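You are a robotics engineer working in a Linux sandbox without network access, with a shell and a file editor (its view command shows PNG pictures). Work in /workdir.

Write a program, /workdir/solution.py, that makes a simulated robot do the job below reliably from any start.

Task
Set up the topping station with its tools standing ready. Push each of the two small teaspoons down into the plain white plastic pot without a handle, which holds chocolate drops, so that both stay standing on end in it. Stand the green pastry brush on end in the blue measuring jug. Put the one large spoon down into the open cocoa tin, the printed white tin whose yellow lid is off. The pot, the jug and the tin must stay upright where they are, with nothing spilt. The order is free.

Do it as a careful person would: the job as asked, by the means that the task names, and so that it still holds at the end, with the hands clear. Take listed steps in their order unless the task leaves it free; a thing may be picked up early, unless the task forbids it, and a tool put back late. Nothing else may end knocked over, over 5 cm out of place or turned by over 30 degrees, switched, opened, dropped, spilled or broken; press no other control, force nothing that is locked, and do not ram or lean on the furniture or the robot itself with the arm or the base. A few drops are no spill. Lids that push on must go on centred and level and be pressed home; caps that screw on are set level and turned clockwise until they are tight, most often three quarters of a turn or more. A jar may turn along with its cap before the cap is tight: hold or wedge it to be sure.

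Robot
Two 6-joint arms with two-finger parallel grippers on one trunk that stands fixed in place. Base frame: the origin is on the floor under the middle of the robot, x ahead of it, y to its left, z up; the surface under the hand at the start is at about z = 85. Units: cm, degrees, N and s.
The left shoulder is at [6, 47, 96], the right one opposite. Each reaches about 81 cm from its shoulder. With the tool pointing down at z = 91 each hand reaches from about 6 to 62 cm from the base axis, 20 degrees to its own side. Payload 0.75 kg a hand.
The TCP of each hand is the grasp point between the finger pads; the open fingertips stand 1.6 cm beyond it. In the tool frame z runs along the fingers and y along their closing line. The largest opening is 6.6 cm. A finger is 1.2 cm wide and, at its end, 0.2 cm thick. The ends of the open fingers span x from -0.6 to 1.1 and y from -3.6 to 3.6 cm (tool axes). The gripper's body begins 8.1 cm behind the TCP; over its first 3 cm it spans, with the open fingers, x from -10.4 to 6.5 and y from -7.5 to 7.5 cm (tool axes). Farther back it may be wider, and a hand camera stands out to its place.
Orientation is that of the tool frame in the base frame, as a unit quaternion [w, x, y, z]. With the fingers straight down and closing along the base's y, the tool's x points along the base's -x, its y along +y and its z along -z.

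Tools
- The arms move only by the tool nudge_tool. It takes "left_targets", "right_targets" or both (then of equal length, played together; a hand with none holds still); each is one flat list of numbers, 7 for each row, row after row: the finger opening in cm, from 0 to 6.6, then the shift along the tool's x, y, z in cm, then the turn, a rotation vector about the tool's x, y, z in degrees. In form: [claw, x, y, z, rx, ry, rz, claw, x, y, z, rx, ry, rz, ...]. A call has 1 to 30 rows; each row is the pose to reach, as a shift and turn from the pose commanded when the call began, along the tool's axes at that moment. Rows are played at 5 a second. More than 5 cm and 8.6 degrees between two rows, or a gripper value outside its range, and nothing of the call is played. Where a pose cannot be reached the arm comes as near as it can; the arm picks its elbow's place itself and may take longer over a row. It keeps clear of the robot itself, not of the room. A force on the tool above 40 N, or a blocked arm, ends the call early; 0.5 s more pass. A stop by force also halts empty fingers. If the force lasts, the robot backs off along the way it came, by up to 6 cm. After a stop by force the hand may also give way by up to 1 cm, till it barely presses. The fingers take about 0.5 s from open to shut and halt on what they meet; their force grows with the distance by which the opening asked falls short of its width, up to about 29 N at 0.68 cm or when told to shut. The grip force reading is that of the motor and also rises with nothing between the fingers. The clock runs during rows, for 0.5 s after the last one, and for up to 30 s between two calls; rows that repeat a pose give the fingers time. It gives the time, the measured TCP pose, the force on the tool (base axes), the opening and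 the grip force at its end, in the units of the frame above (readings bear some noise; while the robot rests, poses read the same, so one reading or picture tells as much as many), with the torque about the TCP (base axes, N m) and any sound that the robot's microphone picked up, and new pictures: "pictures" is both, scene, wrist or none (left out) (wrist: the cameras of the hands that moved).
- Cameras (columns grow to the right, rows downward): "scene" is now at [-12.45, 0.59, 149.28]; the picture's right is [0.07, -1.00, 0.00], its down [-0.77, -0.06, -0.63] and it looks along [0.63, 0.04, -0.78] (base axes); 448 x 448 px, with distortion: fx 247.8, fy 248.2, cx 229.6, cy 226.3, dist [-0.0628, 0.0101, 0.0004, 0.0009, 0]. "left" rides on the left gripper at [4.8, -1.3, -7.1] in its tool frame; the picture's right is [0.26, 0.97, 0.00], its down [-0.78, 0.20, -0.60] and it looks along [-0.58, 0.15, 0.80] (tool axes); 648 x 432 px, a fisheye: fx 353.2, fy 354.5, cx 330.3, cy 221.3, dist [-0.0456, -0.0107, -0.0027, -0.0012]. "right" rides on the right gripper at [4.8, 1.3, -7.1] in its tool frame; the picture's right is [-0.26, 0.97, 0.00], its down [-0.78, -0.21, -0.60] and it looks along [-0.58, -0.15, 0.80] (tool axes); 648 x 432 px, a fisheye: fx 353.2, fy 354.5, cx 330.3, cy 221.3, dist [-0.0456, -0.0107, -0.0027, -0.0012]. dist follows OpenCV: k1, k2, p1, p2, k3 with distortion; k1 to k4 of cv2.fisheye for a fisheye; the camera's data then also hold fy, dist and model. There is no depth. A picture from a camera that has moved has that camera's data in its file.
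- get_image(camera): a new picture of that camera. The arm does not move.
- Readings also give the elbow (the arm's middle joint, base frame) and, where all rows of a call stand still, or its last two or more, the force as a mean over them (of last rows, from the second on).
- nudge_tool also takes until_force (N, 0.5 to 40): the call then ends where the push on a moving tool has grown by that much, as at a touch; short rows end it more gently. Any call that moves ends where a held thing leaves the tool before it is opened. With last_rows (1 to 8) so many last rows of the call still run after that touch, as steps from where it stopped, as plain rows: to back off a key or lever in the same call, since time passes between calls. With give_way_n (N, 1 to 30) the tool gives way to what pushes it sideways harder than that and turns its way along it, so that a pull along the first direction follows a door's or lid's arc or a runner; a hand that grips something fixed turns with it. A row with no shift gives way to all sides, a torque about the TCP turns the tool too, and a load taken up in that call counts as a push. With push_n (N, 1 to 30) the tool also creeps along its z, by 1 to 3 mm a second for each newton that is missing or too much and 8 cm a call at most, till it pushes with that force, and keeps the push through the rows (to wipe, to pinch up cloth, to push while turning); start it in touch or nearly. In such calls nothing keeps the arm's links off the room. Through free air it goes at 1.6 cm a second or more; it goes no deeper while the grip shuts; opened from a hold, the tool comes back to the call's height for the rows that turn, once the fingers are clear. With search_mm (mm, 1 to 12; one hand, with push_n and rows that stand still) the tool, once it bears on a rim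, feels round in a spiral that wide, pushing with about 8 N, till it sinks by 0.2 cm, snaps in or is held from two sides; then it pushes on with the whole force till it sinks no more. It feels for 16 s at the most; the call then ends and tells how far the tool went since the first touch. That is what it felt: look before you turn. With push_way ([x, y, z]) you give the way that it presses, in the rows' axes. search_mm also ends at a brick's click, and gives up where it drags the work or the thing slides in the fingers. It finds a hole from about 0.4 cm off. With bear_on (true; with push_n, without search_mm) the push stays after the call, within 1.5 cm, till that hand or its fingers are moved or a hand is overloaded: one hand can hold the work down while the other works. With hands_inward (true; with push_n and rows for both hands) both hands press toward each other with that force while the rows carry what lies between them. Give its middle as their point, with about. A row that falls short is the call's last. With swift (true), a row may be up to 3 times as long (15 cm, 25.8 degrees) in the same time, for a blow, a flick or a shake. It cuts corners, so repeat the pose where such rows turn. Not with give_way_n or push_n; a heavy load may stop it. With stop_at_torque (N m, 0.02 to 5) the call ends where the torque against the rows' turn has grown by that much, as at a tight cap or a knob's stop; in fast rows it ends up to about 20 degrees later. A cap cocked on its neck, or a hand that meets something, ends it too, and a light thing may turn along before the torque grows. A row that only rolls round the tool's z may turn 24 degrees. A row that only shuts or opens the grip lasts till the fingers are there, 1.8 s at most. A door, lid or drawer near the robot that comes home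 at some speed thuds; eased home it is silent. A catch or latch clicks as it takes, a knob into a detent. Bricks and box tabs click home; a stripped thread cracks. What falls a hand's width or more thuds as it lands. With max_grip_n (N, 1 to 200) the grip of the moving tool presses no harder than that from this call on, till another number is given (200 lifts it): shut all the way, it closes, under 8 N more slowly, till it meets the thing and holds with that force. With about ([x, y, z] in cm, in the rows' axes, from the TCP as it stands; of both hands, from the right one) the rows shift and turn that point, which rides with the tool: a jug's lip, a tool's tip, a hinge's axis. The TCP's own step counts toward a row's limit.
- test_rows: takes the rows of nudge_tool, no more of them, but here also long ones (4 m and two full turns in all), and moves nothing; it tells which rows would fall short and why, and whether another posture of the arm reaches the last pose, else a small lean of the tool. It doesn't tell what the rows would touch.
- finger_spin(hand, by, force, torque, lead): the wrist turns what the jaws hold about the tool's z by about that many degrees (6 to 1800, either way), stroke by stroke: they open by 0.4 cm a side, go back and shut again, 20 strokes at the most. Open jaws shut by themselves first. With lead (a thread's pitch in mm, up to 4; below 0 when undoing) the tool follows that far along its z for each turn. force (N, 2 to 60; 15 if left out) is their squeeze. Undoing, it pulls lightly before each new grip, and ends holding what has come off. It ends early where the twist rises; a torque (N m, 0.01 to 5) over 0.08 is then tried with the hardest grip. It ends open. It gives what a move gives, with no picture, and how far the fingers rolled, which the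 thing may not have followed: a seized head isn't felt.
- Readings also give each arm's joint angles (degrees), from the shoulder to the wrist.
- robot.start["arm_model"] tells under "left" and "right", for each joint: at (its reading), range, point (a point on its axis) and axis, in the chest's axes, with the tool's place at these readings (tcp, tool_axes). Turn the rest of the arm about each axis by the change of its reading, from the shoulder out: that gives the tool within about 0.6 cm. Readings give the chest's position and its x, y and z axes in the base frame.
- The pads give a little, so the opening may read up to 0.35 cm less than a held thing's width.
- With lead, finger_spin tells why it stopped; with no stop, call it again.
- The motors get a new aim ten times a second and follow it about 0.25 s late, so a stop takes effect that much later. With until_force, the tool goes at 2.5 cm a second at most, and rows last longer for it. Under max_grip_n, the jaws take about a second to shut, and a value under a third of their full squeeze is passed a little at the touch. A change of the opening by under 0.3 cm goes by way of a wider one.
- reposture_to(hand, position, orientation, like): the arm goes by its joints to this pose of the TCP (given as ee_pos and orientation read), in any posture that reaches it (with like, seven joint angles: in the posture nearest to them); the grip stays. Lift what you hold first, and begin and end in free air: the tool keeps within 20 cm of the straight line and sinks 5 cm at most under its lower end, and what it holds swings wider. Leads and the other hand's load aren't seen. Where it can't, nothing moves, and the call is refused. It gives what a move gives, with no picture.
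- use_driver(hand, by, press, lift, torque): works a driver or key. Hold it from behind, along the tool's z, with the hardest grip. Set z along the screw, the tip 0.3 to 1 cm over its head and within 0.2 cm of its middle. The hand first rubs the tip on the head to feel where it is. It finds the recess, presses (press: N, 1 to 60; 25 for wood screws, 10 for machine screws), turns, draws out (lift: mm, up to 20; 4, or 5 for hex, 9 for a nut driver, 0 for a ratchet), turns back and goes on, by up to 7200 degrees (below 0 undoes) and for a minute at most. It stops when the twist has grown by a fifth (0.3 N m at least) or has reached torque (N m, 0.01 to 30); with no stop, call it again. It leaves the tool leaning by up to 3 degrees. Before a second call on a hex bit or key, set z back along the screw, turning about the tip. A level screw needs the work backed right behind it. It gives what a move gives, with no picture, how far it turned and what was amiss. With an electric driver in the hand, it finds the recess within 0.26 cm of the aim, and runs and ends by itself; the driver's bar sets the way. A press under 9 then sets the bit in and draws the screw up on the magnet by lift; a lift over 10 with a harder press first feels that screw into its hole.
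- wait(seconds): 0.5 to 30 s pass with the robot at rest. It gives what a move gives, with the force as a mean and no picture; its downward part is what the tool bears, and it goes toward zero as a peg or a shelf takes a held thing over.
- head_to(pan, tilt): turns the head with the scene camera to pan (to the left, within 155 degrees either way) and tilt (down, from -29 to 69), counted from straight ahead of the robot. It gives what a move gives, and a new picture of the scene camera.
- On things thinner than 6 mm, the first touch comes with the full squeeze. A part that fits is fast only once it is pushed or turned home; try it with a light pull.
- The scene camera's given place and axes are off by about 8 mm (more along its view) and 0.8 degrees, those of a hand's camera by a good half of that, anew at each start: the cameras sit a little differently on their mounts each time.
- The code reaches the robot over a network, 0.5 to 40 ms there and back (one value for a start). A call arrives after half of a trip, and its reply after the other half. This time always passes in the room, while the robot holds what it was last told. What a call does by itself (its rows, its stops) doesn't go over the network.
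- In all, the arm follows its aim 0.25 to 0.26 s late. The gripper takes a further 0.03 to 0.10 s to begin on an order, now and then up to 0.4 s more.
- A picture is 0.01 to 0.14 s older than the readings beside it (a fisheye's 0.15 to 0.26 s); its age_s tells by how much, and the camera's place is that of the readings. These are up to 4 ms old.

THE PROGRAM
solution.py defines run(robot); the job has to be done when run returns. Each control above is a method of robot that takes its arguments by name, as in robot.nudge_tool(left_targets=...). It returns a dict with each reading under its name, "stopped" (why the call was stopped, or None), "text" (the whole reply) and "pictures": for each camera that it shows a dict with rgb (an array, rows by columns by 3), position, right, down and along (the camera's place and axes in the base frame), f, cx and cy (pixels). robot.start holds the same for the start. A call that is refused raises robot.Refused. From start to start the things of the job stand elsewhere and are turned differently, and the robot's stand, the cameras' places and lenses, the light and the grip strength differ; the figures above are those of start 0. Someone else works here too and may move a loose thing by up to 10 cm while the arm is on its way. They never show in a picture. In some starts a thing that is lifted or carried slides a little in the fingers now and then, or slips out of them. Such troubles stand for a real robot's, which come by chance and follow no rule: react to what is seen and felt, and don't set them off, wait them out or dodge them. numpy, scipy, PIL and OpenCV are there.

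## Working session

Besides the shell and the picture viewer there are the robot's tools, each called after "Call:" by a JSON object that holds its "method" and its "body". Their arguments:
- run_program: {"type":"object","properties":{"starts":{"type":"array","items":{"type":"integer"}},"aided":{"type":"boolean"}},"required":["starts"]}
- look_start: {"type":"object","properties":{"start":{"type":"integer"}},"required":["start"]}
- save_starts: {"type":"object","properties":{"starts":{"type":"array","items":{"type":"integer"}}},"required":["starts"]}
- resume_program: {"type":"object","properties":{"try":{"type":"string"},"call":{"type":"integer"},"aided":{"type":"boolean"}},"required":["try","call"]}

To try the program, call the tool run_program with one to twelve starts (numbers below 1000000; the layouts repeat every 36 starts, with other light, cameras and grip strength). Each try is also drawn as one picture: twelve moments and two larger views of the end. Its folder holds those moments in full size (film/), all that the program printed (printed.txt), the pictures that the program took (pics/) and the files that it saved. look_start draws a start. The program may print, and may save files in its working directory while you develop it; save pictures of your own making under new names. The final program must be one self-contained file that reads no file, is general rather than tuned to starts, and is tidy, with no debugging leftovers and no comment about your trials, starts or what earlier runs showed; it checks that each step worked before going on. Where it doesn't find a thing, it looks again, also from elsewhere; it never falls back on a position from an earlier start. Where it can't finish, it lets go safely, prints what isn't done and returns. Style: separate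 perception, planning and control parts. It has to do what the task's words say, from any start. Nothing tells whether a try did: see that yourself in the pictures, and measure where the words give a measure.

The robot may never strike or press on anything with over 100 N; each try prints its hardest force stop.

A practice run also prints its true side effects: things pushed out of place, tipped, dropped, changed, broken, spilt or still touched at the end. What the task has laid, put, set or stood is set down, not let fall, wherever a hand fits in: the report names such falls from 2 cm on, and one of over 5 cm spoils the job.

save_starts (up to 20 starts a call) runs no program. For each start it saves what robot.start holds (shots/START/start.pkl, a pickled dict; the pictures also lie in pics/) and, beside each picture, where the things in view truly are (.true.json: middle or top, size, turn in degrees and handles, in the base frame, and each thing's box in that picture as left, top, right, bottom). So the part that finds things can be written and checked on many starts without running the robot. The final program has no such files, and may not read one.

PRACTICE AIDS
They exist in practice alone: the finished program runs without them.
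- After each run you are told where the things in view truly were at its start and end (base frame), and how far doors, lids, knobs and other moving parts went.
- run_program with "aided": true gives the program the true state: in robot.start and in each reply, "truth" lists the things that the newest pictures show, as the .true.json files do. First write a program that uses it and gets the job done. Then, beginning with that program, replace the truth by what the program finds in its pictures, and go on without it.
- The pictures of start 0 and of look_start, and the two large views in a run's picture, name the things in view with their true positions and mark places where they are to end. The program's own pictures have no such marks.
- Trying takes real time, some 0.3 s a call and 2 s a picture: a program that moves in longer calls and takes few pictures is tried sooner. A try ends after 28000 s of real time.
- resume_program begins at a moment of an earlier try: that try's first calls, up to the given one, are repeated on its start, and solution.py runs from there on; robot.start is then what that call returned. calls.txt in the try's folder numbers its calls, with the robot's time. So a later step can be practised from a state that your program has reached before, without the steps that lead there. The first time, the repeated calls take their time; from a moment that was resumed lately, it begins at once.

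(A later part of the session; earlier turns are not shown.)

```bash
cd /workdir && cat src/00_head.py src/10_view.py src/11_flat.py
```

```text
"""Sets up the topping station: teaspoons into the pot, brush into the jug, spoon into the tin.

Perception fits outline models of the things to the pictures. Planning chooses a hand, a grasp and
free paths. Control moves the soft arms and checks each step. Units are cm and degrees.
"""
import copy
import itertools
from dataclasses import dataclass, replace
from functools import cached_property, reduce

import cv2
import numpy as np
from scipy.spatial import cKDTree
from scipy.spatial.transform import Rotation

TABLE = 85.0
UP = np.array([0.0, 0.0, 1.0])
HANDS = ("left", "right")


# ======================================================================================
# Geometry
# ======================================================================================

def norm(v):
    return np.linalg.norm(v, axis=-1)


def unit(v):
    v = np.asarray(v, float)
    return v / (norm(v)[..., None] + 1e-12)


def vector(*parts):
    return np.stack(np.broadcast_arrays(*parts), -1).astype(float)


def heading(angle):
    a = np.radians(angle)
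    return vector(np.cos(a), np.sin(a), 0.0)


def bearing(v):
    return np.degrees(np.arctan2(v[..., 1], v[..., 0]))


def wrapped(angle):
    return (angle + 180.0) % 360.0 - 180.0


def angle_between(a, b):
    return np.degrees(np.arccos(np.clip(np.sum(unit(a) * unit(b), -1), -1, 1)))


def turn(rotvec):
    """Rotation matrices for rotation vectors."""
    v = np.asarray(rotvec, float)
    return Rotation.from_rotvec(v.reshape(-1, 3), degrees=True).as_matrix().reshape(v.shape + (3,))


def turn_y(angle):
    return turn(vector(0.0, angle, 0.0))


def turn_z(angle):
    return turn(vector(0.0, 0.0, angle))


def rotvec_of(matrix):
    return Rotation.from_matrix(matrix).as_rotvec(degrees=True)


def transposed(matrix):
    return np.swapaxes(matrix, -1, -2)


def rotated(matrix, v):
    return np.einsum("...ij,...j->...i", matrix, v)


def grid(*axes):
    """All combinations of the given values, one to a row."""
    return np.stack(np.meshgrid(*axes, indexing="ij"), -1).reshape(-1, len(axes)).astype(float)


def steps(half, step):
    n = int(round(half / step))
    return np.arange(-n, n + 1) * step


@dataclass(eq=False)
class Pose:
    """A place p and axes R; both may carry leading batch dimensions."""
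    p: np.ndarray
    R: np.ndarray

    def __matmul__(self, other):
        return Pose(self.p + rotated(self.R, other.p), self.R @ other.R)

    def __getitem__(self, index):
        return Pose(self.p[index], self.R[index])

    def inverse(self):
        return Pose(-rotated(transposed(self.R), self.p), transposed(self.R))

    def shifted(self, shift):
        p = self.p + shift
        return Pose(p, np.broadcast_to(self.R, p.shape + (3,)))

    def point(self, local):
        return self.p + rotated(self.R, np.asarray(local, float))

    def points(self, local):
        return self.p[..., None, :] + local @ transposed(self.R)


# ======================================================================================
# The things of the job
# ======================================================================================

@dataclass(frozen=True)
class VesselKind:
    name: str
    foot_radius: float
    rim_radius: float
    height: float
    floor: float


@dataclass(frozen=True)
class UtensilKind:
    """Its frame has the origin under the handle's end, x towards the head and z up as it lies."""
    name: str
    count: int
    profile: tuple      # rows of distance from the handle's end, half width, height; five round the end
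    thickness: float
    outlined: float     # how much of the length shows as an outline on the table
    head: float         # where the widest part is
    hold: float         # where the fingers take it for standing it up
    tilts: tuple        # how far the fingers may lean towards the head as they take it
    rolls: tuple        # how far they may lean sideways, to get it from beside a vessel
    opening: float      # how wide the fingers are as they come down around it
    squeeze: float      # the grip that keeps it from swinging without rolling it over
    vessel: VesselKind
    aside: float        # how far off the vessel's middle it is set down
    leans: tuple        # how far it may lean to that side, so that it comes to rest on the nearest rim
    push: float         # how far the hand is sent beyond where it stops; a hard push makes a tip skid on a bare floor

    @property
    def length(self):
        return self.profile[-1][0]

    def half_width(self, along):
        return np.interp(along, *np.array(self.profile).T[[0, 1]])

    def height(self, along):
        return np.interp(along, *np.array(self.profile).T[[0, 2]])

    def spine(self, along):
        return vector(along, 0.0, self.height(along))


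SPOON_PROFILE = np.array([
    (0.0, 0.0, 0.15), (0.03, 0.16, 0.15), (0.12, 0.3, 0.15), (0.26, 0.41, 0.15), (0.45, 0.45, 0.15),
    (2.0, 0.41, 0.33), (5.0, 0.3, 0.75), (7.0, 0.22, 1.05), (8.6, 0.19, 1.25),
    (9.4, 0.25, 1.15), (9.9, 0.8, 1.05), (10.6, 1.27, 1.05), (11.5, 1.43, 1.1), (12.5, 1.25, 1.15),
    (13.4, 0.8, 1.2), (14.0, 0.2, 1.25)])
BRUSH_PROFILE = (
    (0.0, 0.0, 0.55), (0.01, 0.3, 0.55), (0.04, 0.55, 0.55), (0.15, 0.72, 0.55), (0.45, 0.8, 0.55),
    (7.3, 0.68, 0.55), (12.0, 1.75, 0.55), (21.0, 1.75, 0.55))

POT = VesselKind("pot", 4.4, 5.3, 11.0, 0.4)
TIN = VesselKind("tin", 3.75, 3.75, 12.5, 0.4)
JUG = VesselKind("jug", 5.0, 5.95, 14.4, 0.4)
VESSELS = (JUG, TIN, POT)

TEASPOON = UtensilKind("teaspoon", 2, tuple(map(tuple, SPOON_PROFILE)), thickness=0.16, outlined=14.0, head=11.6,
                       hold=3.1, tilts=(12, 20, 28, 36), rolls=(-22, -11, 11, 22), opening=3.4, squeeze=18,
                       vessel=POT, aside=2.5, leans=(9,), push=1.3)
SPOON = UtensilKind("spoon", 1, tuple(map(tuple, SPOON_PROFILE * 1.35)), thickness=0.22, outlined=18.9, head=15.7,
                    hold=5.6, tilts=(5, 14, 23, 32), rolls=(-24, -12, 12, 24), opening=3.6, squeeze=25,
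                    vessel=TIN, aside=0.0, leans=(2, 8), push=1.1)
BRUSH = UtensilKind("brush", 1, BRUSH_PROFILE, thickness=1.1, outlined=14.2, head=18.0,
                    hold=3.4, tilts=(-4, 5, 14, 23), rolls=(-11, 11), opening=5.4, squeeze=30,
                    vessel=JUG, aside=2.6, leans=(7.5,), push=0.65)
UTENSILS = (TEASPOON, BRUSH, SPOON)      # the short ones first: they are least in the way of the others


@dataclass(eq=False)
class Vessel:
    kind: VesselKind
    foot: np.ndarray
    score: float = 0.0
    handle_bearings: tuple = ()     # the ways in which the jug's handle may point
    holds: tuple = ()               # the utensils that were let go in it, relative to its foot

    @property
    def mouth(self):
        return self.foot + UP * self.kind.height

    def shifted(self, shift):
        return replace(self, foot=self.foot + shift)


@dataclass(eq=False)
class Utensil:
    kind: UtensilKind
    pose: Pose
    score: float = 0.0

    @property
    def yaw(self):
        return float(bearing(self.pose.R[:, 0]))

    @property
    def middle(self):
        return self.at(self.kind.length / 2)

    @property
    def tip(self):
        return self.at(self.kind.length)

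    def at(self, along):
        return self.pose.point(self.kind.spine(along))

    def spine(self, count=12):
        return self.at(np.linspace(0, self.kind.length, count))

    def front(self):
        """Points along its head and neck."""
        return self.at(np.linspace(self.kind.head - 3, self.kind.length, 4))

    def shifted(self, shift):
        return replace(self, pose=self.pose.shifted(shift))

    def turned(self, axis, angle):
        """The same, turned about the place where it is held."""
        centre, R = self.at(self.kind.hold), turn(angle * unit(axis))
        return replace(self, pose=Pose(centre - R @ centre, R) @ self.pose)

    def rolled(self, angle):
        return self.turned(self.at(self.kind.hold + 1) - self.at(self.kind.hold - 1), angle)

    def swung(self, angle):
        """For one in a tool's frame: the same, with its head swung the way the fingers point."""
        return self.turned(np.cross(self.pose.R[:, 0], (0, 0, 1)), angle)


# ======================================================================================
# Perception: pictures, edges and outline fitting
# ======================================================================================

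class Edges:
    """Thin edges, 0 to 255, for each pixel and each of a few directions of the edge's normal.

    'any' tells how busy the picture is at each pixel, 0 to 1, whatever the direction.
    """
    BINS = 8

    def __init__(self, maps, busy):
        self.maps = maps
        self.any = busy
        self._wider = {}

    @classmethod
    def of(cls, image, blur, faint):
        normals = heading(np.arange(cls.BINS) * 180 / cls.BINS)[:, :2].astype(np.float32)

        def slopes(picture):
            gradients = [np.gradient(channel) for channel in cv2.split(picture)]
            yy, xy, xx = (sum(g[i] * g[j] for g in gradients) / len(gradients) for i, j in ((0, 0), (0, 1), (1, 1)))
            return (np.sqrt(np.maximum(xx * c * c + 2 * xy * c * s + yy * s * s, 0)) for c, s in normals)

        sharp = cv2.GaussianBlur(image, (0, 0), blur)
        across, crests = [], []
        for normal, slope, detail in zip(normals, slopes(sharp),
                                         slopes(sharp - cv2.GaussianBlur(sharp, (0, 0), 3 * blur))):
            ahead, behind = (cv2.warpAffine(slope, np.c_[np.eye(2), way * normal], slope.shape[::-1])
                             for way in (1, -1))
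            across.append(np.minimum(slope, detail))
            crests.append(slope >= np.maximum(ahead, behind))
        steepest = reduce(np.maximum, across)
        noise = np.percentile(steepest, 35)
        maps = []
        for i, crest in enumerate(crests):
            strength = np.maximum(across[i] - 0.6 * across[i - cls.BINS // 2] - noise, 0)
            thin = crest * strength / (strength + faint + 1.5 * noise)
            maps.append(cv2.convertScaleAbs(cv2.GaussianBlur(thin, (0, 0), 0.9 * blur), alpha=255 * 2.3 * blur))
        busy = np.maximum(steepest - 1.5 * noise, 0)
        return cls(np.dstack(maps), busy / (busy + faint + 1.5 * noise))

    def wider(self, radius):
        """The same edges spread by some pixels, for a coarse search."""
        radius = int(round(radius))
        if radius < 1:
            return self
        if radius not in self._wider:
            disc = cv2.getStructuringElement(cv2.MORPH_ELLIPSE, (2 * radius + 1, 2 * radius + 1))
            self._wider[radius] = Edges(cv2.GaussianBlur(cv2.dilate(self.maps, disc), (0, 0), radius / 2), self.any)
        return self._wider[radius]


class View:
    """A picture with its camera, and the mask of the pixels that show the room."""

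    def __init__(self, picture, zoom=1):
        self.rgb = cv2.resize(np.asarray(picture["rgb"], np.uint8), None, fx=zoom, fy=zoom,
                              interpolation=cv2.INTER_CUBIC)
        axes = np.array([picture["right"], picture["down"], picture["along"]], float).T
        self.pose = Pose(np.array(picture["position"], float), Rotation.from_matrix(axes).as_matrix())
        self.focal = zoom * np.array([picture["f"], picture.get("fy", picture["f"])])
        self.centre = zoom * (np.array([picture["cx"], picture["cy"]]) + 0.5) - 0.5
        self.dist = list(picture.get("dist", ())) + [0.0] * 5
        self.fisheye = picture.get("model") == "fisheye"
        self.blur = 0.6 + 0.4 * zoom
        self.free = np.zeros(self.rgb.shape[:2], np.uint8)
        self.free[3:-3, 3:-3] = 1
        if self.fisheye:
            v, u = np.indices(self.free.shape)
            self.free[np.hypot(u - self.centre[0], v - self.centre[1]) > 0.95 * self.focal[0]] = 0

    def project(self, points):
        local = (points - self.pose.p) @ self.pose.R
        x, y, z = local[..., 0], local[..., 1], local[..., 2]
        k = self.dist
        if self.fisheye:
            r = np.hypot(x, y) + 1e-9
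            t = np.minimum(np.arctan2(r, z), 1.3)
            s = t * t
            gain = t * (1 + s * (k[0] + s * (k[1] + s * (k[2] + s * k[3])))) / r
            u, v = x * gain, y * gain
        else:
            z = np.maximum(z, 1.0)
            x, y = x / z, y / z
            s = np.minimum(x * x + y * y, 3.0)
            gain = 1 + s * (k[0] + s * (k[1] + s * k[4]))
            u = x * gain + 2 * k[2] * x * y + k[3] * (s + 2 * x * x)
            v = y * gain + 2 * k[3] * x * y + k[2] * (s + 2 * y * y)
        return np.stack([u, v], -1) * self.focal + self.centre

    def pixels(self, points):
        """Row and column indices of points; what is outside lands on the masked border."""
        return self.indices(self.project(points))

    def indices(self, uv):
        rows, columns = self.free.shape
        return (np.clip(uv[..., 1] + 0.5, 0, rows - 1).astype(np.int32),
                np.clip(uv[..., 0] + 0.5, 0, columns - 1).astype(np.int32))

    def scale_at(self, point):
        """Pixels to the centimetre."""
        return self.focal[0] / norm(point - self.pose.p)

    def hide(self, points, margin):
        """Masks the convex outline of the points, and some pixels around it."""
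        hull = cv2.convexHull(np.clip(self.project(points), -4000, 4000).astype(np.int32))
        cv2.fillConvexPoly(self.free, hull, 0)
        cv2.polylines(self.free, [hull], True, 0, 2 * int(margin) + 1)

    def hide_balls(self, centres, radii, margin):
        for centre, radius in zip(centres, radii):
            if (centre - self.pose.p) @ self.pose.R[:, 2] > 5:
                size = int((radius + margin) * self.scale_at(centre))
                cv2.circle(self.free, self.project(centre).astype(int), size, 0, -1)

    def copy(self):
        twin = copy.copy(self)
        twin.free = self.free.copy()
        return twin

    @cached_property
    def light(self):
        """Log brightness of the colours, with the colour cast taken out."""
        light = np.log(self.rgb.astype(np.float32) + 12.0)
        shown = light[self.free > 0][::7]
        return light - np.median(shown - shown.mean(-1, keepdims=True), 0)

    @cached_property
    def smooth(self):
        return cv2.GaussianBlur(self.light, (0, 0), 0.8 * self.blur)

    @cached_property
    def grey(self):
        return cv2.GaussianBlur(self.light.mean(-1), (0, 0), self.blur)

    @cached_property
    def green(self):
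        r, g, b = cv2.split(cv2.GaussianBlur(self.light, (0, 0), self.blur))
        return np.clip((g - np.maximum(r, b) - 0.06) / 0.36, 0, 1)

    @cached_property
    def blue(self):
        r, g, b = cv2.split(cv2.GaussianBlur(self.light, (0, 0), self.blur))
        return np.clip((b - r - 0.2) / 0.3, 0, 1) * (b > g)

    @cached_property
    def warm(self):
        return np.clip(cv2.GaussianBlur(self.light[..., 0] - self.light[..., 2], (0, 0), 1.5 * self.blur), -0.2, 0.2)

    @cached_property
    def coloured(self):
        return np.clip((np.ptp(cv2.GaussianBlur(self.light, (0, 0), self.blur), axis=-1) - 0.2) / 0.15, 0, 1)

    @cached_property
    def edges(self):
        return Edges.of(self.light, self.blur, 0.006)

    @cached_property
    def green_edges(self):
        return Edges.of(self.green, self.blur, 0.025)

    def mean_at(self, image, points):
        """Mean of an image over the unmasked points of each row."""
        return self.mean_over(image, self.pixels(points))

    def mean_over(self, image, pixels):
        seen = self.free[pixels]
        return (image[pixels] * seen).sum(-1) / (seen.sum(-1) + 1e-3)

    def support(self, edges, points, tangents):
        """How well edges follow each row of outline points, and how much of it is in view."""
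        uv = self.project(points)
        way = self.project(points + 0.1 * tangents) - uv
        bins = np.round(np.arctan2(way[..., 0], -way[..., 1]) * Edges.BINS / np.pi).astype(np.int32)
        rows, columns = self.indices(uv)
        seen = self.free[rows, columns]
        total = (edges.maps[rows, columns, bins % Edges.BINS] * seen).sum(-1) / 255
        return total / (seen.sum(-1) + 0.05 * seen.shape[-1]), seen.mean(-1)


def scores_of(score, tries):
    return np.concatenate([score(tries[i:i + 2000]) for i in range(0, len(tries), 2000)])


def climb(score, start, spans, rounds=5):
    """Maximises a score by ever finer grids around the best try. Returns it with its score."""
    spans = np.array(spans, float)
    ticks = (0, -1, 1) if np.count_nonzero(spans) > 3 else (0, -0.5, 0.5, -1, 1)
    pattern = grid(*[ticks if span else (0,) for span in spans]) * spans
    best = np.array(start, float)
    for n in range(rounds):
        tries = best + pattern * 0.62 ** n
        scores = score(tries)
        best = tries[np.argmax(scores)]
    return best, float(scores.max())


def peaks(tries, scores, apart, count):
    """The best tries whose places lie apart."""
    found = []
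    scores = scores.copy()
    while len(found) < count and np.isfinite(scores.max()):
        found.append(tries[np.argmax(scores)])
        scores[norm(tries[:, :2] - found[-1][:2]) < apart] = -np.inf
    return found


# ======================================================================================
# Perception: the hand's own fingers
# ======================================================================================

FULL_OPENING = 6.6
FINGERTIP_Z = 1.6
FINGERTIP_X = (-0.25, 0.75)


def fingertips(opening):
    """The corners of both fingers' ends, in the tool frame."""
    return grid(FINGERTIP_X, (-opening / 2, opening / 2), (FINGERTIP_Z,))


def finger_body(side, opening):
    """Points on the edges of one finger, in the tool frame."""
    tip = grid(FINGERTIP_X, (0.0, 0.25), (FINGERTIP_Z,))
    waist = grid((-2.2, 2.3), (0.3, 2.4), (-3.2,))
    root = grid((-3.0, 3.0), (0.5, 3.3), (-6.0,))
    t = np.linspace(0, 1, 6)[:, None, None]
    points = np.concatenate([tip + (waist - tip) * t, waist + (root - waist) * t]).reshape(-1, 3)
    return (points + [0, opening / 2, 0]) * [1, side, 1]


def camera_mount_error(view, tool):
    """The true place of a hand's camera less its given one, in tool axes, from the open fingers."""
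    camera = tool.inverse().point(view.pose.p)
    t = np.linspace(0.1, 1, 8)[:, None]
    outline, outward = [], []
    for side in (-1, 1):
        far = side * camera[1] < 0
        corners = np.array([(-2.0, 0.9 if far else 0.42), (-1.0, 0.0), (0.0, 0.0),
                            (-0.36 if far else -0.45, 1.5)]) + [FINGERTIP_X[1], FULL_OPENING / 2]
        for a, b in zip(corners, corners[1:]):
            outline.append((a + (b - a) * t) * [1, side])
            outward.append(np.tile(unit([b[1] - a[1], a[0] - b[0]]) * [1, side], (len(t), 1)))
    outline = np.c_[np.concatenate(outline), np.full(6 * len(t), FINGERTIP_Z)]
    outward = np.c_[np.concatenate(outward), np.zeros(6 * len(t))]

    def contrast(shifts, gap):
        outside, inside = (view.grey[view.pixels(tool.point(outline + way * outward - shifts[:, None]))]
                           for way in (gap, -gap))
        return np.clip(outside - inside, -0.3, 0.6).mean(-1)

    tries = grid(*[steps(1.2, 0.12)] * 3)
    best = tries[np.argmax(scores_of(lambda s: contrast(s, 0.15), tries))]
    best, score = climb(lambda s: contrast(s, 0.06), best, (0.15, 0.15, 0.2))
    return best if score > 0.2 else None


# ======================================================================================
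# Perception: utensils lying on the table
# ======================================================================================

FAINTEST = 0.15     # the lowest score at which an outline may be that of a utensil


def flat_outline(kind, close):
    """Outline points with tangents, and points around them where the table must be bare.

    For a close view, more of them lie near the handle's end.
    """
    end, gap = kind.outlined, 0.7 if close else 1.1
    cap = np.linspace(0, 1, 9 if close else 5)[1:] ** 2 * kind.half_width(0.9)
    half = np.r_[cap, 0.9 + (end - 1.05) * np.linspace(0, 1, 28) ** (1.5 if close else 1)]
    along, side = np.r_[half[::-1], 0, half], np.r_[-np.ones_like(half), 0, np.ones_like(half)]
    points = vector(along, side * kind.half_width(along), kind.height(along))
    across = np.outer((-0.6, -0.2, 0.2, 0.6), (0, 1, 0))
    tangents = np.concatenate([unit(np.gradient(points, axis=0)), np.tile((0, -1, 0), (4, 1))])
    points = np.concatenate([points, kind.spine(end) + across * kind.half_width(end)])
    along = np.linspace(0, end, 16)
    beyond = grid(gap * np.array([0.7, 1.1, 1.5]), (-0.3, 0.3), (0,))
    around = [vector(along, side * (kind.half_width(along) + gap), kind.height(along)) for side in (-1, 1)]
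    return points, tangents, np.concatenate([*around, kind.spine(0) - beyond, kind.spine(end) + beyond])


def flat_poses(tries, pivot):
    """Poses from rows of x, y, yaw and height, which place the point 'pivot' cm from the handle's end."""
    R = turn_z(tries[:, 2])
    return Pose(vector(tries[:, 0], tries[:, 1], tries[:, 3]) - pivot * R[:, :, 0], R)


def flat_score(view, kind, spread=0.0, close=False):
    """Scores poses of a lying utensil by the edges along its outline and the calm around it."""
    edges = (view.green_edges if kind is BRUSH else view.edges).wider(spread)
    points, tangents, around = flat_outline(kind, close)
    middle = points[::4] * [1, 0, 1]

    def score(poses):
        outline, ways = poses.points(points), tangents @ transposed(poses.R)
        facing = np.sign(np.sum((ways @ turn_z(-90)) * (view.pose.p - outline), -1))
        outline[..., 2] -= 0.45 * kind.thickness * facing
        support, seen = view.support(edges, outline, ways)
        if kind is not BRUSH:
            support -= 0.6 * view.mean_at(view.coloured, poses.points(middle))
        hidden = np.maximum((0.3 if close else 0.7) - seen, 0)
        return support - view.mean_at(edges.any, poses.points(around)) - 2 * hidden
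    return score


def find_utensils(view, kinds, area):
    """All likely utensils of the given kinds with the head on the area's points, the best first."""
    if BRUSH in kinds:
        evidence = view.green
    else:
        evidence = view.edges.any * (1 - cv2.dilate(view.coloured, np.ones((7, 7))))

    def ring(radius):
        at = view.pixels(area[:, None] + UP + radius * heading(np.arange(0, 360, 30)))
        return (evidence[at] * view.free[at]).mean(-1)

    blob = (ring(0.5) + ring(1.1)) / 2 - ring(3.2)
    seeds = peaks(area[blob > 0.1], blob[blob > 0.1], 2.5, 16) if (blob > 0.1).any() else []
    found = []
    for seed, kind in itertools.product(seeds, kinds):
        tries = grid(steps(1.0, 0.5), steps(1.0, 0.5), np.arange(0, 360, 4), (TABLE,)) + [*seed[:2], 0, 0]
        widest = 0.83 * kind.outlined
        coarse, fine = flat_score(view, kind, 0.25 * view.scale_at(seed)), flat_score(view, kind)
        best = tries[np.argmax(scores_of(lambda rows: coarse(flat_poses(rows, widest)), tries))]
        best[:2] -= heading(best[2])[:2] * (widest - kind.outlined / 2)
        best, score = climb(lambda rows: fine(flat_poses(rows, kind.outlined / 2)), best, (0.5, 0.5, 3, 0), 6)
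        found.append(Utensil(kind, flat_poses(best[None], kind.outlined / 2)[0], score))
    distinct = []   # a small spoon's outline also fits a part of the large one, so the length counts too
    for one in sorted(found, key=lambda u: -u.score * u.kind.length ** 0.75):
        if one.score > FAINTEST and not any(overlap(one, other) for other in distinct):
            distinct.append(one)
    return distinct


def overlap(one, other):
    return np.mean(norm(one.spine()[:, None] - other.spine(30)).min(1) < 1.5) > 0.3


def refit_close(view, guess, pivot, reach, lengthwise):
    """Fits a lying utensil in a close view, within 'reach' cm across a guess and 'lengthwise' cm along it.

    The hand's true angles differ from the read ones, so the table may seem to slope about the point 'pivot'.
    """
    kind = guess.kind
    origin = guess.pose @ Pose(vector(pivot, 0, 0), np.eye(3))

    def poses(rows):
        along, across, yaw, slope = rows.T
        R = turn_z(yaw) @ turn_y(slope)
        return origin @ Pose(vector(along * (lengthwise > 0), across, 0) - pivot * R[..., 0], R)

    def scoring(spread):
        score = flat_score(view, kind, spread * view.scale_at(guess.middle), close=True)
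        return lambda rows: score(poses(rows)) - 0.015 * np.sum((rows / [reach, reach, 10, 4]) ** 2, -1)

    coarse, fine = scoring(0.16), scoring(0.04)
    tries = grid(steps(lengthwise, 0.45), steps(reach, 0.25), steps(9, 2.25), (-3, 0, 3))
    starts = [climb(coarse, best, (0.3, 0.15, 1.2, 2), 4)[0] for best in peaks(tries, scores_of(coarse, tries), 0.6, 5)]
    best, score = max((climb(fine, best, (0.25, 0.12, 1, 1.2), 6) for best in starts), key=lambda fit: fit[1])
    return Utensil(kind, poses(best * [1, 1, 1, 0]), score)
```

```bash
cd /workdir && cat src/12_vessel.py src/14_table.py
```

```text
# ======================================================================================
# Perception: vessels
# ======================================================================================

def vessel_frames(view, feet):
    """Frames at the vessels' feet with x towards the camera."""
    return Pose(feet, turn_z(bearing(view.pose.p - feet)))


def wall_points(kind, angles, levels, share=1.0):
    rows = grid(angles, levels)
    radius = share * (kind.foot_radius + (kind.rim_radius - kind.foot_radius) * rows[:, 1:])
    return heading(rows[:, 0]) * radius + UP * kind.height * rows[:, 1:]


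def vessel_body(vessel):
    return vessel.foot + wall_points(vessel.kind, np.arange(0, 360, 20), (0, 1))


def vessel_outline(kind, distance, elevation):
    """Rim, sides and near foot of a vessel seen from its +x, as points with tangents."""
    flare = (kind.rim_radius - kind.foot_radius) / kind.height
    graze = np.degrees(np.arccos(np.clip(kind.foot_radius / distance + flare * np.tan(np.radians(elevation)), 0, 0.9)))
    rim, foot = np.arange(0, 360, 12.0), np.linspace(-graze, graze, 10)
    levels = np.linspace(0.06, 0.9, 11)
    points = [wall_points(kind, rim, (1,)), wall_points(kind, foot, (0,)), wall_points(kind, (-graze, graze), levels)]
    sides = unit(UP + flare * heading(np.repeat((-graze, graze), len(levels))))
    return np.concatenate(points), np.concatenate([heading(rim + 90), heading(foot + 90), sides])


def vessel_score(view, kind, near, spread=0.0):
    """Scores frames of a vessel that stands about at 'near' by its outline and its looks."""
    ray = view.pose.p - near
    points, tangents = vessel_outline(kind, norm(ray[:2]), 90 - angle_between(ray, UP))
    wall = wall_points(kind, np.linspace(-50, 50, 5), (0.2, 0.45, 0.7))
    lining = wall_points(kind, np.linspace(130, 230, 5), (0.76, 0.87))
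    beside = wall_points(kind, (-100, -80, 80, 100), (0.2, 0.5, 0.8), 1.45)
    edges = view.edges.wider(spread)

    def score(frames):
        support, seen = view.support(edges, frames.points(points), tangents @ transposed(frames.R))
        places = [view.pixels(frames.points(part)) for part in (wall, lining, beside)]

        def means(image):
            return np.array([view.mean_over(image, place) for place in places])

        blue = means(view.blue)     # each of these holds the values of the wall, the lining and what is beside
        if kind is JUG:             # blue outside and inside
            looks = 0.6 * np.minimum(blue[:2] - 0.7, 0).sum(0)
        elif kind is TIN:           # light outside, dark inside
            grey = means(view.grey)
            looks = (0.5 * np.clip(grey[0] - grey[1] - 0.5, -1, 0) + 0.4 * np.clip(grey[0] - grey[2] + 0.3, -1, 0)
                     - blue[0])
        else:                       # plain and warm white throughout
            warm, grey = means(view.warm), means(view.grey)
            looks = (0.1 - 0.35 * means(edges.any)[:2].sum(0) + 3 * np.clip(warm[:2].min(0) - warm[2] - 0.07, -0.15, 0)
                     - 0.4 * np.maximum(np.abs(grey[0] - grey[1]) - 0.35, 0) - blue[0])
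        return support + looks - 2 * np.maximum(0.6 - seen, 0)
    return score


def find_vessel(view, kind, area, step):
    """The best fit of a vessel with its foot on the area's points, which lie 'step' apart."""
    near = area.mean(0)

    def on_table(score):
        return lambda rows: score(vessel_frames(view, vector(rows[:, 0], rows[:, 1], TABLE)))

    coarse = on_table(vessel_score(view, kind, near, 0.45 * step * view.scale_at(near)))
    fits = []
    for start in peaks(area, scores_of(coarse, area), 3.0, 6):
        fine = on_table(vessel_score(view, kind, start))
        tries = start[:2] + grid(steps(2.1, 0.3), steps(1.2, 0.3)) * step
        fits.append(climb(fine, tries[np.argmax(fine(tries))], (0.25, 0.25), 3))
    best, score = max(fits, key=lambda fit: fit[1])
    vessel = Vessel(kind, np.array([*best, TABLE]), score)
    if kind is JUG:
        vessel.handle_bearings = jug_handle_bearings(view, vessel)
    return vessel


JUG_HANDLE = np.array([(7.0, 0, 13.6), (8.5, 0, 13.4)] + [(9.5, 0, z) for z in np.linspace(12.5, 4.5, 6)])


def jug_handle_bearings(view, jug):
    """The bearings at which the handle shows, or else those at which the jug would hide it."""
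    outside = view.copy()
    outside.hide(vessel_body(jug), 2)
    bearings = np.arange(0, 360, 10.0)
    at = view.pixels(Pose(jug.foot, turn_z(bearings)).points(JUG_HANDLE))
    blue = cv2.dilate(view.blue, np.ones((5, 5)))[at]
    seen = outside.free[at]
    belief = ((2 * blue - 1) * seen).sum(-1)
    return tuple(bearings[belief >= belief.max() - 2.5])


def vessel_sureness(view, vessel):
    """How well a view shows the vessel where it is believed."""
    score = vessel_score(view, vessel.kind, vessel.foot)
    return score(vessel_frames(view, vessel.foot + grid(*[steps(0.3, 0.15)] * 3))).max()


def align_view(view, vessel, reach):
    """Moves the camera so that the vessel in its picture is where it is believed. Returns the fit's score."""
    base = vessel_frames(view, vessel.foot)
    ray = unit(vessel.mouth - view.pose.p)
    axes = np.array([base.R[:, 1], np.cross(ray, base.R[:, 1]), ray])

    def frames(rows):
        R = turn(rows[:, 3:] @ base.R.T[:2]) @ base.R
        return Pose(vessel.mouth + rows[:, :3] @ axes - R[:, :, 2] * vessel.kind.height, R)

    def scoring(spread):
        score = vessel_score(view, vessel.kind, vessel.foot, spread * view.scale_at(vessel.mouth))
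        return lambda rows: score(frames(rows)) - 0.015 * np.sum((rows[:, 2:] / [3, 4, 4]) ** 2, -1)

    coarse, fine = scoring(0.4), scoring(0)
    tries = grid(steps(reach, 0.6), steps(reach, 0.6), (-3, 0, 3), (-4, 0, 4), (-4, 0, 4))
    starts = [climb(coarse, start, (0.5, 0.5, 2, 3, 3), 4)[0]
              for start in peaks(tries, scores_of(coarse, tries), 1.0, 4)]
    best, score = max((climb(fine, start, (0.25, 0.25, 1.2, 2, 2), 7) for start in starts), key=lambda fit: fit[1])
    view.pose = base @ frames(best[None])[0].inverse() @ view.pose
    return score


# ======================================================================================
# Perception: what is on the table
# ======================================================================================

def table_area(xs, ys, step):
    return grid(np.arange(*xs, step), np.arange(*ys, step), (TABLE,))


def area_around(point, reach, step):
    return grid(point[0] + steps(reach, step), point[1] + steps(reach, step), (TABLE,))


def find_front_edge(view):
    """A frame on the table's front edge, with x towards the table's middle."""
    line = vector(0, np.linspace(-45, 45, 46), 0)

    def frames(rows):
        return Pose(vector(rows[:, 0], 0, TABLE), turn_z(rows[:, 1]))

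    def score(rows):
        edge = frames(rows)
        support = view.support(view.edges.wider(1), edge.points(line), edge.R[:, None, :, 1])[0]
        grey, busy = ([view.mean_at(image, edge.points(line + (x, 0, 0))) for x in (1.8, -1.8)]
                      for image in (view.grey, view.edges.any))
        return support + np.clip(grey[0] - grey[1], -0.5, 0.5) - busy[0]

    tries = grid(np.arange(12, 38, 0.3), steps(20, 0.5))
    return frames(tries[[np.argmax(scores_of(score, tries))]])[0]


class Table:
    """The things as the scene camera shows them, shifted by what the hands have found of its error."""
    SURE_VESSEL = 0.25
    SURE_STANDING = 0.19

    def __init__(self):
        self.vessels = {}
        self.lying = []
        self.futile = []                    # lying utensils that were gone for in vain
        self.clutter = np.zeros((0, 3))     # places where the table does not look bare
        self.edge = None
        self.shift = np.zeros(3)
        self.weight = 0.5

    def correct(self, shift, weight):
        """Weighs in one more finding of the shift."""
        self.weight += weight
        change = (shift - self.shift) * [1, 1, 0] * weight / self.weight
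        self.shift = self.shift + change
        self.edge = self.edge.shifted(change)
        self.clutter = self.clutter + change
        self.vessels = {kind: one.shifted(change) for kind, one in self.vessels.items()}
        self.lying = [one.shifted(change) for one in self.lying]

    def inside(self, points):
        """How far points lie behind the table's front edge."""
        return self.edge.inverse().point(points)[..., 0]

    def columns(self, shift=0.0):
        """Cylinders that cover the vessels and what stands in them."""
        columns = [cover(vessel.shifted(shift)) for vessel in self.vessels.values()
                   for cover in (vessel_columns, leaning_columns)]
        return np.concatenate([np.zeros((0, 5)), *columns])

    def seek_vessel(self, view, kind, area):
        for other in self.vessels.values():
            if other.kind is not kind:
                area = area[norm(area - other.foot) > kind.foot_radius + other.kind.foot_radius]
        return find_vessel(view, kind, area[self.inside(area) > 3], 1.0)

    def follow_vessel(self, view, known):
        """Where the view shows a known vessel; the known one itself if the view does not tell."""
        found = find_vessel(view, known.kind, area_around(known.foot, 1, 1.0), 1.0)
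        if found.score < 0.8 * known.score:
            found = self.seek_vessel(view, known.kind, area_around(known.foot, 13, 1.0))
        shown = view.free[view.pixels(vessel_body(known))].mean()
        sure = shown > 0.6 and found.score > max(self.SURE_VESSEL, 0.7 * known.score)
        return replace(found, holds=known.holds) if sure else known

    def note_vessels(self, view):
        """Adds the vessels that the view shows, and follows the known ones."""
        for kind in VESSELS:
            if kind in self.vessels:
                self.vessels[kind] = self.follow_vessel(view, self.vessels[kind])
            else:
                found = self.seek_vessel(view, kind, table_area((30, 86), (-64, 56), 1.0))
                if found.score > self.SURE_VESSEL:
                    self.vessels[kind] = found

    def note_clutter(self, view):
        area = table_area((18, 62), (-42, 42), 1.0)
        self.clutter = area[cv2.GaussianBlur(view.edges.any, (0, 0), 4)[view.pixels(area)] > 0.2]

    def any_vessel_moved(self, view):
        return any(norm(self.follow_vessel(view, known).foot - known.foot) > 3 for known in self.vessels.values())

    def utensils_in(self, view, kinds, area):
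        """The utensils of these kinds, or that look alike, with their heads in the area; the surest first."""
        view = view.copy()
        margin = 2.5 if view.fisheye else 0.6
        for vessel in self.vessels.values():
            view.hide(vessel_body(vessel), margin * view.scale_at(vessel.mouth))
        if not view.fisheye:
            view.hide(self.edge.points(grid((0.7, -12), np.linspace(-75, 75, 9), (0,))), 0)
        area = area[self.inside(area) > -margin]
        loose = [kind for kind in UTENSILS if self.missing(kind) or self.unconfirmed(kind)]
        alike = ([kind for kind in loose if kind is not BRUSH], [kind for kind in loose if kind is BRUSH])
        found = [one for group in alike if set(group) & set(kinds) for one in find_utensils(view, group, area)]
        return sorted((one for one in found if self.inside(one.middle) > -margin), key=lambda one: -one.score)

    def placed(self, kind):
        return self.vessels[kind.vessel].holds if kind.vessel in self.vessels else ()

    def missing(self, kind):
        return kind.count - len(self.placed(kind))

    def unconfirmed(self, kind):
        """The utensils that were let go in their vessel but not seen standing."""
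        return [one for one in self.placed(kind) if one.score < self.SURE_STANDING]

    def candidates(self, kind):
        """The lying utensils of a kind, the likeliest first. Each vain attempt makes one less likely."""
        rated = [replace(one, score=one.score * 0.6 ** sum(overlap(one, vain) for vain in self.futile
                                                           if vain.kind is kind))
                 for one in self.lying if one.kind is kind]
        return sorted((one for one in rated if one.score > FAINTEST), key=lambda one: -one.score)

    def waiting(self, kind):
        """The likeliest lying utensils of a kind, as many as are still to be done."""
        return self.candidates(kind)[:self.missing(kind)] if kind.vessel in self.vessels else []

    def recheck(self):
        """Counts a utensil as missing again if it was not seen standing and one too many lies on the table."""
        for kind in UTENSILS:
            if self.unconfirmed(kind) and sum(one.score > 0.3 for one in self.candidates(kind)) > self.missing(kind):
                vessel = self.vessels[kind.vessel]
                vessel.holds = tuple(sorted(vessel.holds, key=lambda one: one.score)[1:])

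    def hemmed_in(self, utensil):
        """Whether its handle lies so near an empty vessel that a long utensil in that would be in the way."""
        return any(norm((utensil.spine()[:8] - vessel.foot)[:, :2]).min() < kind.rim_radius + 6.5
                   for kind, vessel in self.vessels.items()
                   if kind not in (POT, utensil.kind.vessel) and not vessel.holds)

    def bare_poses(self, kind):
        """Poses in which a utensil could lie clear of everything else."""
        rows = grid(np.arange(30, 50, 4), np.arange(-30, 31, 5), np.arange(0, 360, 20), (TABLE,))
        poses = flat_poses(rows, kind.length / 2)
        spines = poses.points(kind.spine(np.linspace(0, kind.length, 6)))
        bare = (column_gaps(self.columns(), spines).min(1) > 5) & (self.inside(spines).min(1) > 5)
        for things, gap in [(other.spine(), 4.5) for other in self.lying] + [(self.clutter, 2.0)]:
            bare &= cKDTree(things[:, :2]).query(spines[..., :2])[0].min(1) > gap
        return poses[bare]
```

```bash
cd /workdir && cat src/13_held.py src/20_arm.py
```

```text
# ======================================================================================
# Perception: a utensil in the hand, over its vessel
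# ======================================================================================

UNKNOWN_CHANGE = 0.2
SURE_HELD = 0.23


def window_at(view, place):
    row, column = view.pixels(place)
    return np.s_[max(row - 110, 0):row + 110, max(column - 110, 0):column + 110]


def swayed(image, shift):
    return cv2.warpAffine(image, np.c_[np.eye(2), shift], image.shape[1::-1], borderMode=cv2.BORDER_REPLICATE)


def steady(view, before, place):
    """Makes up for what a camera has swayed since an earlier view from the same spot."""
    window = window_at(before, place)
    now, then = view.smooth[window], before.smooth[window]
    alike = cv2.GaussianBlur(np.float32(np.abs(now - then).max(-1) < 0.4) * view.free[window], (0, 0), 4) ** 4
    details = [(grey - cv2.GaussianBlur(grey, (0, 0), 3)) * alike for grey in (then.mean(-1), now.mean(-1))]

    def likeness(shifts):
        return -np.array([np.abs(swayed(details[0], shift) - details[1]).sum() for shift in shifts])

    view.centre = before.centre + climb(likeness, (0, 0), (4, 4), 6)[0]
    return view


def change_map(view, before, place):
    """How surely each pixel differs from an earlier view, 0 to 1."""
    window = window_at(view, place)
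    now, then = view.smooth, swayed(before.smooth, view.centre - before.centre)
    then += np.median((now - then)[window], (0, 1))
    near = cv2.getStructuringElement(cv2.MORPH_CROSS, (3, 3))
    change = np.maximum(np.maximum(now - cv2.dilate(then, near), cv2.erode(then, near) - now), 0).mean(-1)
    change /= change + 0.025 + 2 * np.median(np.abs(now - then)[window])
    change[(view.free & before.free) == 0] = UNKNOWN_CHANGE
    change[arm_mask(view, (then - now).mean(-1), view.scale_at(place))] = UNKNOWN_CHANGE
    return change


def arm_mask(view, darkening, scale):
    """Where a black arm has come into the picture: large solid patches that have gone dark."""
    disc = cv2.getStructuringElement(cv2.MORPH_ELLIPSE, (2 * int(0.45 * scale) + 1,) * 2)
    solid = cv2.morphologyEx(np.uint8((darkening > 0.4) & (view.green < 0.3)), cv2.MORPH_OPEN, disc)
    _, labels, stats, _ = cv2.connectedComponentsWithStats(solid)
    large = (stats[:, cv2.CC_STAT_AREA] > 30 * scale ** 2)[labels] * solid
    return cv2.dilate(large, disc) > 0


def body_points(utensil, eye, along):
    """Points on a stretch of a utensil as it shows to an eye, and points beside it, in its own frame."""
    kind = utensil.kind
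    sideways = unit(np.cross(utensil.pose.inverse().point(eye), (1, 0, 0)))
    width = kind.half_width(along)
    belly = np.maximum(0.33 * (width - 0.45), 0) * (kind is not BRUSH)
    middle = kind.spine(along) - np.outer(belly, UP)
    half = np.hypot(width * sideways[1], (belly + kind.thickness / 2) * sideways[2])[:, None]
    return (np.concatenate([middle + share * half * sideways for share in (-0.7, 0, 0.7)]),
            np.concatenate([middle + way * (half + 0.75) * sideways for way in (1, -1)]))


def change_score(view, change, guess, body, beside):
    """Scores poses of a utensil by the change on it less that beside it, in a coarse or a fine way."""
    images = [cv2.GaussianBlur(change, (0, 0), spread * view.scale_at(guess.tip)) for spread in (0.07, 0.3)]

    def score(poses, coarse):
        on, off = (images[coarse][view.pixels(poses.points(part))].mean(-1) for part in (body, beside))
        return on - off
    return score


def fit_hanging(view, before, guess, ways, reaches, lean_axis, most_lean):
    """Fits a held utensil by shifting it along two ways and leaning it about its head."""
    kind = guess.kind
    body, beside = body_points(guess, view.pose.p, np.r_[np.linspace(kind.hold + 1.5, kind.head - 2.5, 10),
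                                                        np.linspace(kind.head - 2, kind.length - 0.3, 12)])
    beyond = kind.spine(kind.length) + grid((0.7, 1.1, 1.5), (-0.4, 0.4), (-0.4, 0.4))
    score = change_score(view, change_map(view, before, guess.middle), guess, body, np.concatenate([beside, beyond]))

    def poses(rows):
        R = turn(rows[:, 2:] * lean_axis) @ guess.pose.R
        return Pose(guess.at(kind.head) + rows[:, :2] @ ways - rotated(R, kind.spine(kind.head)), R)

    def total(coarse):
        def scores(rows):
            tried = poses(rows)
            at_fingers = (tried.point(kind.spine(kind.hold)) - guess.at(kind.hold)) @ np.linalg.pinv(ways)
            doubt = 0.1 * np.sum((at_fingers / reaches) ** 2, -1) + 0.13 * (rows[:, 2] / most_lean) ** 2
            return score(tried, coarse) - doubt
        return scores

    tries = grid(steps(reaches[0] + most_lean / 8, 0.4), steps(reaches[1], 0.4), steps(most_lean, 4))
    spans = np.array([0.3, 0.3, 3.0])
    starts = [climb(total(True), start, spans, 3)[0] for start in peaks(tries, scores_of(total(True), tries), 1.0, 4)]
    best = max((climb(total(False), start, spans) for start in starts), key=lambda fit: fit[1])[0]
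    found = poses(best[None])
    return Utensil(kind, found[0], float(score(found, False)[0])), best


def fit_side(view, before, guess, closing):
    """Fits a held utensil's lean, which is likeliest about the fingers' closing line, and its place across a view."""
    ahead = unit((guess.middle - view.pose.p) * [1, 1, 0])
    lean_axis = unit(ahead + 4 * (ahead @ closing) * closing * [1, 1, 0])
    seen = fit_hanging(view, before, guess, np.array([np.cross(ahead, UP), UP]), (4.5, 4.0), lean_axis, 32)[0]
    ray, hold = unit(seen.middle - view.pose.p), guess.kind.hold
    return seen.shifted(ray * ((guess.at(hold) - seen.at(hold)) @ ahead) / (ray @ ahead))


def fit_distance(view, before, guess, eye):
    """Fits what a look from the eye leaves open, the distance and the lean towards it, in a second view."""
    ray = unit(guess.at(guess.kind.head) - eye)
    seen, shift = fit_hanging(view, before, guess, np.array([ray, UP]), (5.0, 0.9), unit(np.cross(ray, UP)), 12)
    return seen.shifted(-shift[1] * UP)


def fit_standing(view, before, vessel, guess):
    """Finds the handle of a utensil that was let go in a vessel, wherever it has come to lean."""
    kind = guess.kind
    body, beside = body_points(guess, view.pose.p, np.linspace(0.4, kind.length - vessel.kind.height + 1.5, 8))
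    score = change_score(view, change_map(view, before, vessel.mouth), guess, body, beside)

    def poses(rows):
        tops = vessel.mouth + vector(rows[:, 0], rows[:, 1], 0)
        axis = np.cross(guess.pose.R[:, 0], unit(guess.tip - tops))
        R = turn(unit(axis) * angle_between(guess.pose.R[:, 0], guess.tip - tops)[:, None]) @ guess.pose.R
        return Pose(guess.tip - rotated(R, kind.spine(kind.length)), R)

    tries = grid(*[steps(vessel.kind.rim_radius + 0.5, 0.25)] * 2)
    scores = score(poses(tries), False) - 0.02 * angle_between(poses(tries).R[:, :, 0], guess.pose.R[:, 0]) / 5
    return Utensil(kind, poses(tries)[np.argmax(scores)], float(scores.max()))


# ======================================================================================
# Planning: the arm, its body and the room
# ======================================================================================

class Kinematics:
    """A six-joint arm with a spherical wrist. Angles count as on the right arm, the wrist bent down."""
    JOINTS = [0, 1, 3, 4, 5, 6]

    def __init__(self, model, chest):
        points, axes = np.array(model["point"]), np.array(model["axis"])
        upper, fore, hand = points[3] - points[1], points[5] - points[3], model["tcp"] - points[5]
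        self.shoulder = points[1] + chest
        self.lengths = norm(np.array([upper, fore, hand]))
        self.crook = float(np.degrees(np.arctan2(np.cross(UP, upper) @ axes[1], upper[2])) - model["at"][1])
        self.signs = np.sign([axes[0, 2], 1, 1, axes[4] @ fore, 1, axes[6] @ hand])
        self.limits = np.array(model["range"])[self.JOINTS].T

    def angles(self, reading):
        return np.array(reading)[self.JOINTS] * self.signs

    def links(self, q):
        """The elbow, the wrist and the tool's pose."""
        waist = turn_z(q[..., 0])
        elbow = self.shoulder + (waist @ turn_y(q[..., 1] + self.crook))[..., 2] * self.lengths[0]
        fore = waist @ turn_y(q[..., 1] + q[..., 2])
        wrist = elbow + fore[..., 2] * self.lengths[1]
        R = fore @ turn_z(q[..., 3]) @ turn_y(q[..., 4]) @ turn_z(q[..., 5])
        return elbow, wrist, Pose(wrist + R[..., 2] * self.lengths[2], R)

    def tool(self, q):
        return self.links(q)[2]

    def solve(self, tool):
        """Joint angles for tool poses, and their ease: 1 far from all limits, below 0 out of reach."""
        upper, fore, hand = self.lengths
        w = tool.p - tool.R[..., 2] * hand - self.shoulder
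        bend = np.arccos(np.clip((norm(w) ** 2 - upper ** 2 - fore ** 2) / (2 * upper * fore), -1, 1))
        lean = np.arctan2(norm(w[..., :2]), w[..., 2]) - np.arctan2(fore * np.sin(bend), upper + fore * np.cos(bend))
        q1, q2, q3 = bearing(w), np.degrees(lean) - self.crook, np.degrees(bend) + self.crook
        M = transposed(turn_z(q1) @ turn_y(q2 + q3)) @ tool.R
        q = vector(q1, q2, q3, bearing(M[..., 2]), np.degrees(np.arccos(np.clip(M[..., 2, 2], -1, 1))),
                   np.degrees(np.arctan2(M[..., 2, 1], -M[..., 2, 0])))
        to_limit = np.minimum(q - self.limits[0], self.limits[1] - q).min(-1)
        ease = np.min([(upper + fore - 0.8 - norm(w)) / 4.6, (to_limit - 3) / 14, (q[..., 4] - 8) / 18,
                       (100 - np.abs(q1)) / 10, (norm(w[..., :2]) - 6) / 6], 0)
        return q, np.minimum(ease, 1)


HAND_BALLS = np.array(
    [(x, y, -9.6, 2.0) for x in (-1.5, 1.5) for y in (-6.2, -3.0, 3.0, 6.2)]
    + [(5.3, 0, -8.3, 2.4), (-9.2, 0, -12.3, 2.9), (-5.5, 0, -13.3, 2.6),
       (0, 0, -11.5, 3.8), (0, 0, -16.0, 4.2), (0, 0, -20.0, 4.5)])
FINGER_BALLS = np.array([(0.25, 0.1, 1.1, 0.62), (0.2, 0.3, -0.2, 1.05), (0.1, 0.7, -2.1, 1.6),
                         (-1.0, 1.3, -4.2, 1.45), (1.0, 1.3, -4.2, 1.45),
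                         (-1.5, 1.7, -6.1, 1.6), (1.5, 1.7, -6.1, 1.6)])


def finger_balls(opening):
    return np.concatenate([(FINGER_BALLS + [0, opening / 2, 0, 0]) * [1, side, 1, 1] for side in (-1, 1)])


def utensil_balls(kind, pose):
    along = np.linspace(0.5, kind.length - 0.8, 8)
    return np.c_[pose.points(kind.spine(along)), kind.half_width(along) + 0.4]


def body_balls(kinematics, q, carried):
    """Centres and radii of balls that cover an arm; 'carried' are further balls in the tool frame."""
    elbow, wrist, tool = kinematics.links(q)
    t = np.linspace(0, 1, 6)[1:, None]
    local = np.concatenate([carried, HAND_BALLS])
    centres = [tool.points(local[:, :3]), wrist[..., None, :] + (elbow - wrist)[..., None, :] * t,
               elbow[..., None, :] + (kinematics.shoulder - elbow)[..., None, :] * t[:3]]
    return np.concatenate(centres, -2), np.concatenate([local[:, 3], np.full(8, 4.6)])


def vessel_columns(vessel):
    """Upright cylinders that cover a vessel, as rows of x, y, radius, bottom and top."""
    top = vessel.mouth[2]
    columns = [(*vessel.foot[:2], vessel.kind.rim_radius + 0.1, TABLE, top)]
    for way in heading(np.array(vessel.handle_bearings)):
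        columns += [(*(vessel.foot + out * way)[:2], 1.4, TABLE + 4, top) for out in (-5.6, 7.0, 9.0)]
    return np.array(columns)


def leaning_columns(vessel):
    """Cylinders that cover the handles that stand out of a vessel, whichever way they lean."""
    return np.reshape([(*vessel.foot[:2], vessel.kind.rim_radius + 0.5 * (one.kind.length - vessel.kind.height),
                        vessel.mouth[2], TABLE + one.kind.length + 1) for one in vessel.holds], (-1, 5))


def column_gaps(columns, centres):
    """The distance from each point to the nearest column."""
    gaps = np.full(centres.shape[:-1], 99.0)
    for x, y, radius, bottom, top in columns:
        out = np.hypot(centres[..., 0] - x, centres[..., 1] - y) - radius
        over = np.maximum(centres[..., 2] - top, bottom - centres[..., 2])
        inside = np.minimum(np.maximum(out, over), 0)
        gaps = np.minimum(gaps, np.hypot(np.maximum(out, 0), np.maximum(over, 0)) + inside)
    return gaps


def wall_gaps(vessel, centres):
    """The distance from each point to the wall of a vessel."""
    out = norm((centres - vessel.foot)[..., :2]) - vessel.kind.rim_radius + 0.1
    return np.hypot(out, np.maximum(centres[..., 2] - vessel.mouth[2], 0)) - 0.1


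def ball_gaps(balls, centres):
    """The distance from each point to the nearest ball."""
    gaps = np.full(centres.shape[:-1], 99.0)
    for centre, radius in zip(*balls):
        gaps = np.minimum(gaps, norm(centres - centre) - radius)
    return gaps


def sight_gaps(centres, radii, eye, points):
    """How far the nearest ball lies from the line of sight to each point."""
    offsets, rays = (centres - eye)[..., None, :, :], unit(points - eye)[..., None, :]
    return (norm(np.cross(offsets, rays)) - radii).min(-1)


@dataclass
class Room:
    """What an arm must keep clear of: columns, the other arm, and low things anywhere on the table."""
    columns: np.ndarray
    other_arm: tuple
    watched: Vessel = None      # does not count as hiding itself
    LOW_THINGS = 6.0
    ARM_GAP = 3.0

    def without(self, vessel):
        own = np.concatenate([vessel_columns(vessel), leaning_columns(vessel)])
        return Room(self.columns[norm(self.columns[:, None] - own).min(1) > 0], self.other_arm)

    def clearance(self, centres, radii, floor=TABLE + LOW_THINGS):
        gaps = np.minimum(column_gaps(self.columns, centres), centres[..., 2] - floor)
        return (np.minimum(gaps, ball_gaps(self.other_arm, centres) - self.ARM_GAP) - radii).min(-1)


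def strain(ease):
    """The cost of an ease or a clearance given as a share of the comfortable one."""
    return np.where(ease > 0, 4 * (1 - np.clip(ease, 0, 1)) ** 2, np.inf)


def plan_path(kinematics, room, carried, start, goal):
    """Joint waypoints from start to goal that keep clear of the room, or None."""
    rng = np.random.default_rng(0)
    ends = np.array([start, goal])
    end_gaps = room.clearance(*body_balls(kinematics, ends, carried))
    end_balls = body_balls(kinematics, ends, carried)[0]
    t = np.linspace(0, 1, 15)[:-1, None]

    def costs(vias):
        knots = np.concatenate([np.tile(start, (len(vias), 1, 1)), vias, np.tile(goal, (len(vias), 1, 1))], 1)
        legs = np.diff(knots, axis=1)
        q = (knots[:, :-1, None] + legs[:, :, None] * t).reshape(len(vias), -1, 6)
        centres, radii = body_balls(kinematics, q, carried)
        away = norm(centres[..., None, :, :] - end_balls).max(-1)
        wanted = np.minimum((end_gaps + 0.25 * away).min(-1) - 0.3, 4.0)
        lack = np.maximum(wanted - room.clearance(centres, radii), 0).max(-1)
        return norm(legs * [2, 2, 1.5, 0.5, 0.8, 0.4]).sum(-1) + 150 * lack, lack

    low = np.maximum(kinematics.limits[0] + 4, [-100, -70, 30, -180, 12, -180])
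    high = kinematics.limits[1] - 4
    best = start + np.outer((1 / 3, 2 / 3), goal - start)
    cost, lack = (value[0] for value in costs(best[None]))
    for spread in (1.0, 1.0, 0.5, 0.5, 0.25, 1.5, 1.0, 0.5, 0.25, 0.12):
        if lack == 0:
            break
        noise = rng.normal(size=(90, 2, 6)) * [14, 16, 18, 25, 22, 30] * spread * rng.uniform(0.3, 1.2, (90, 1, 1))
        near_ends = ends + (best - ends) * rng.uniform(0, 1.2, (90, 2, 1))
        vias = np.clip(np.where(rng.random((90, 1, 1)) < 0.5, best, near_ends) + noise, low, high)
        tried, lacks = costs(vias)
        if tried.min() < cost:
            best, cost, lack = vias[tried.argmin()], tried.min(), lacks[tried.argmin()]
    return np.array([*best, goal]) if lack < 1.5 else None
```

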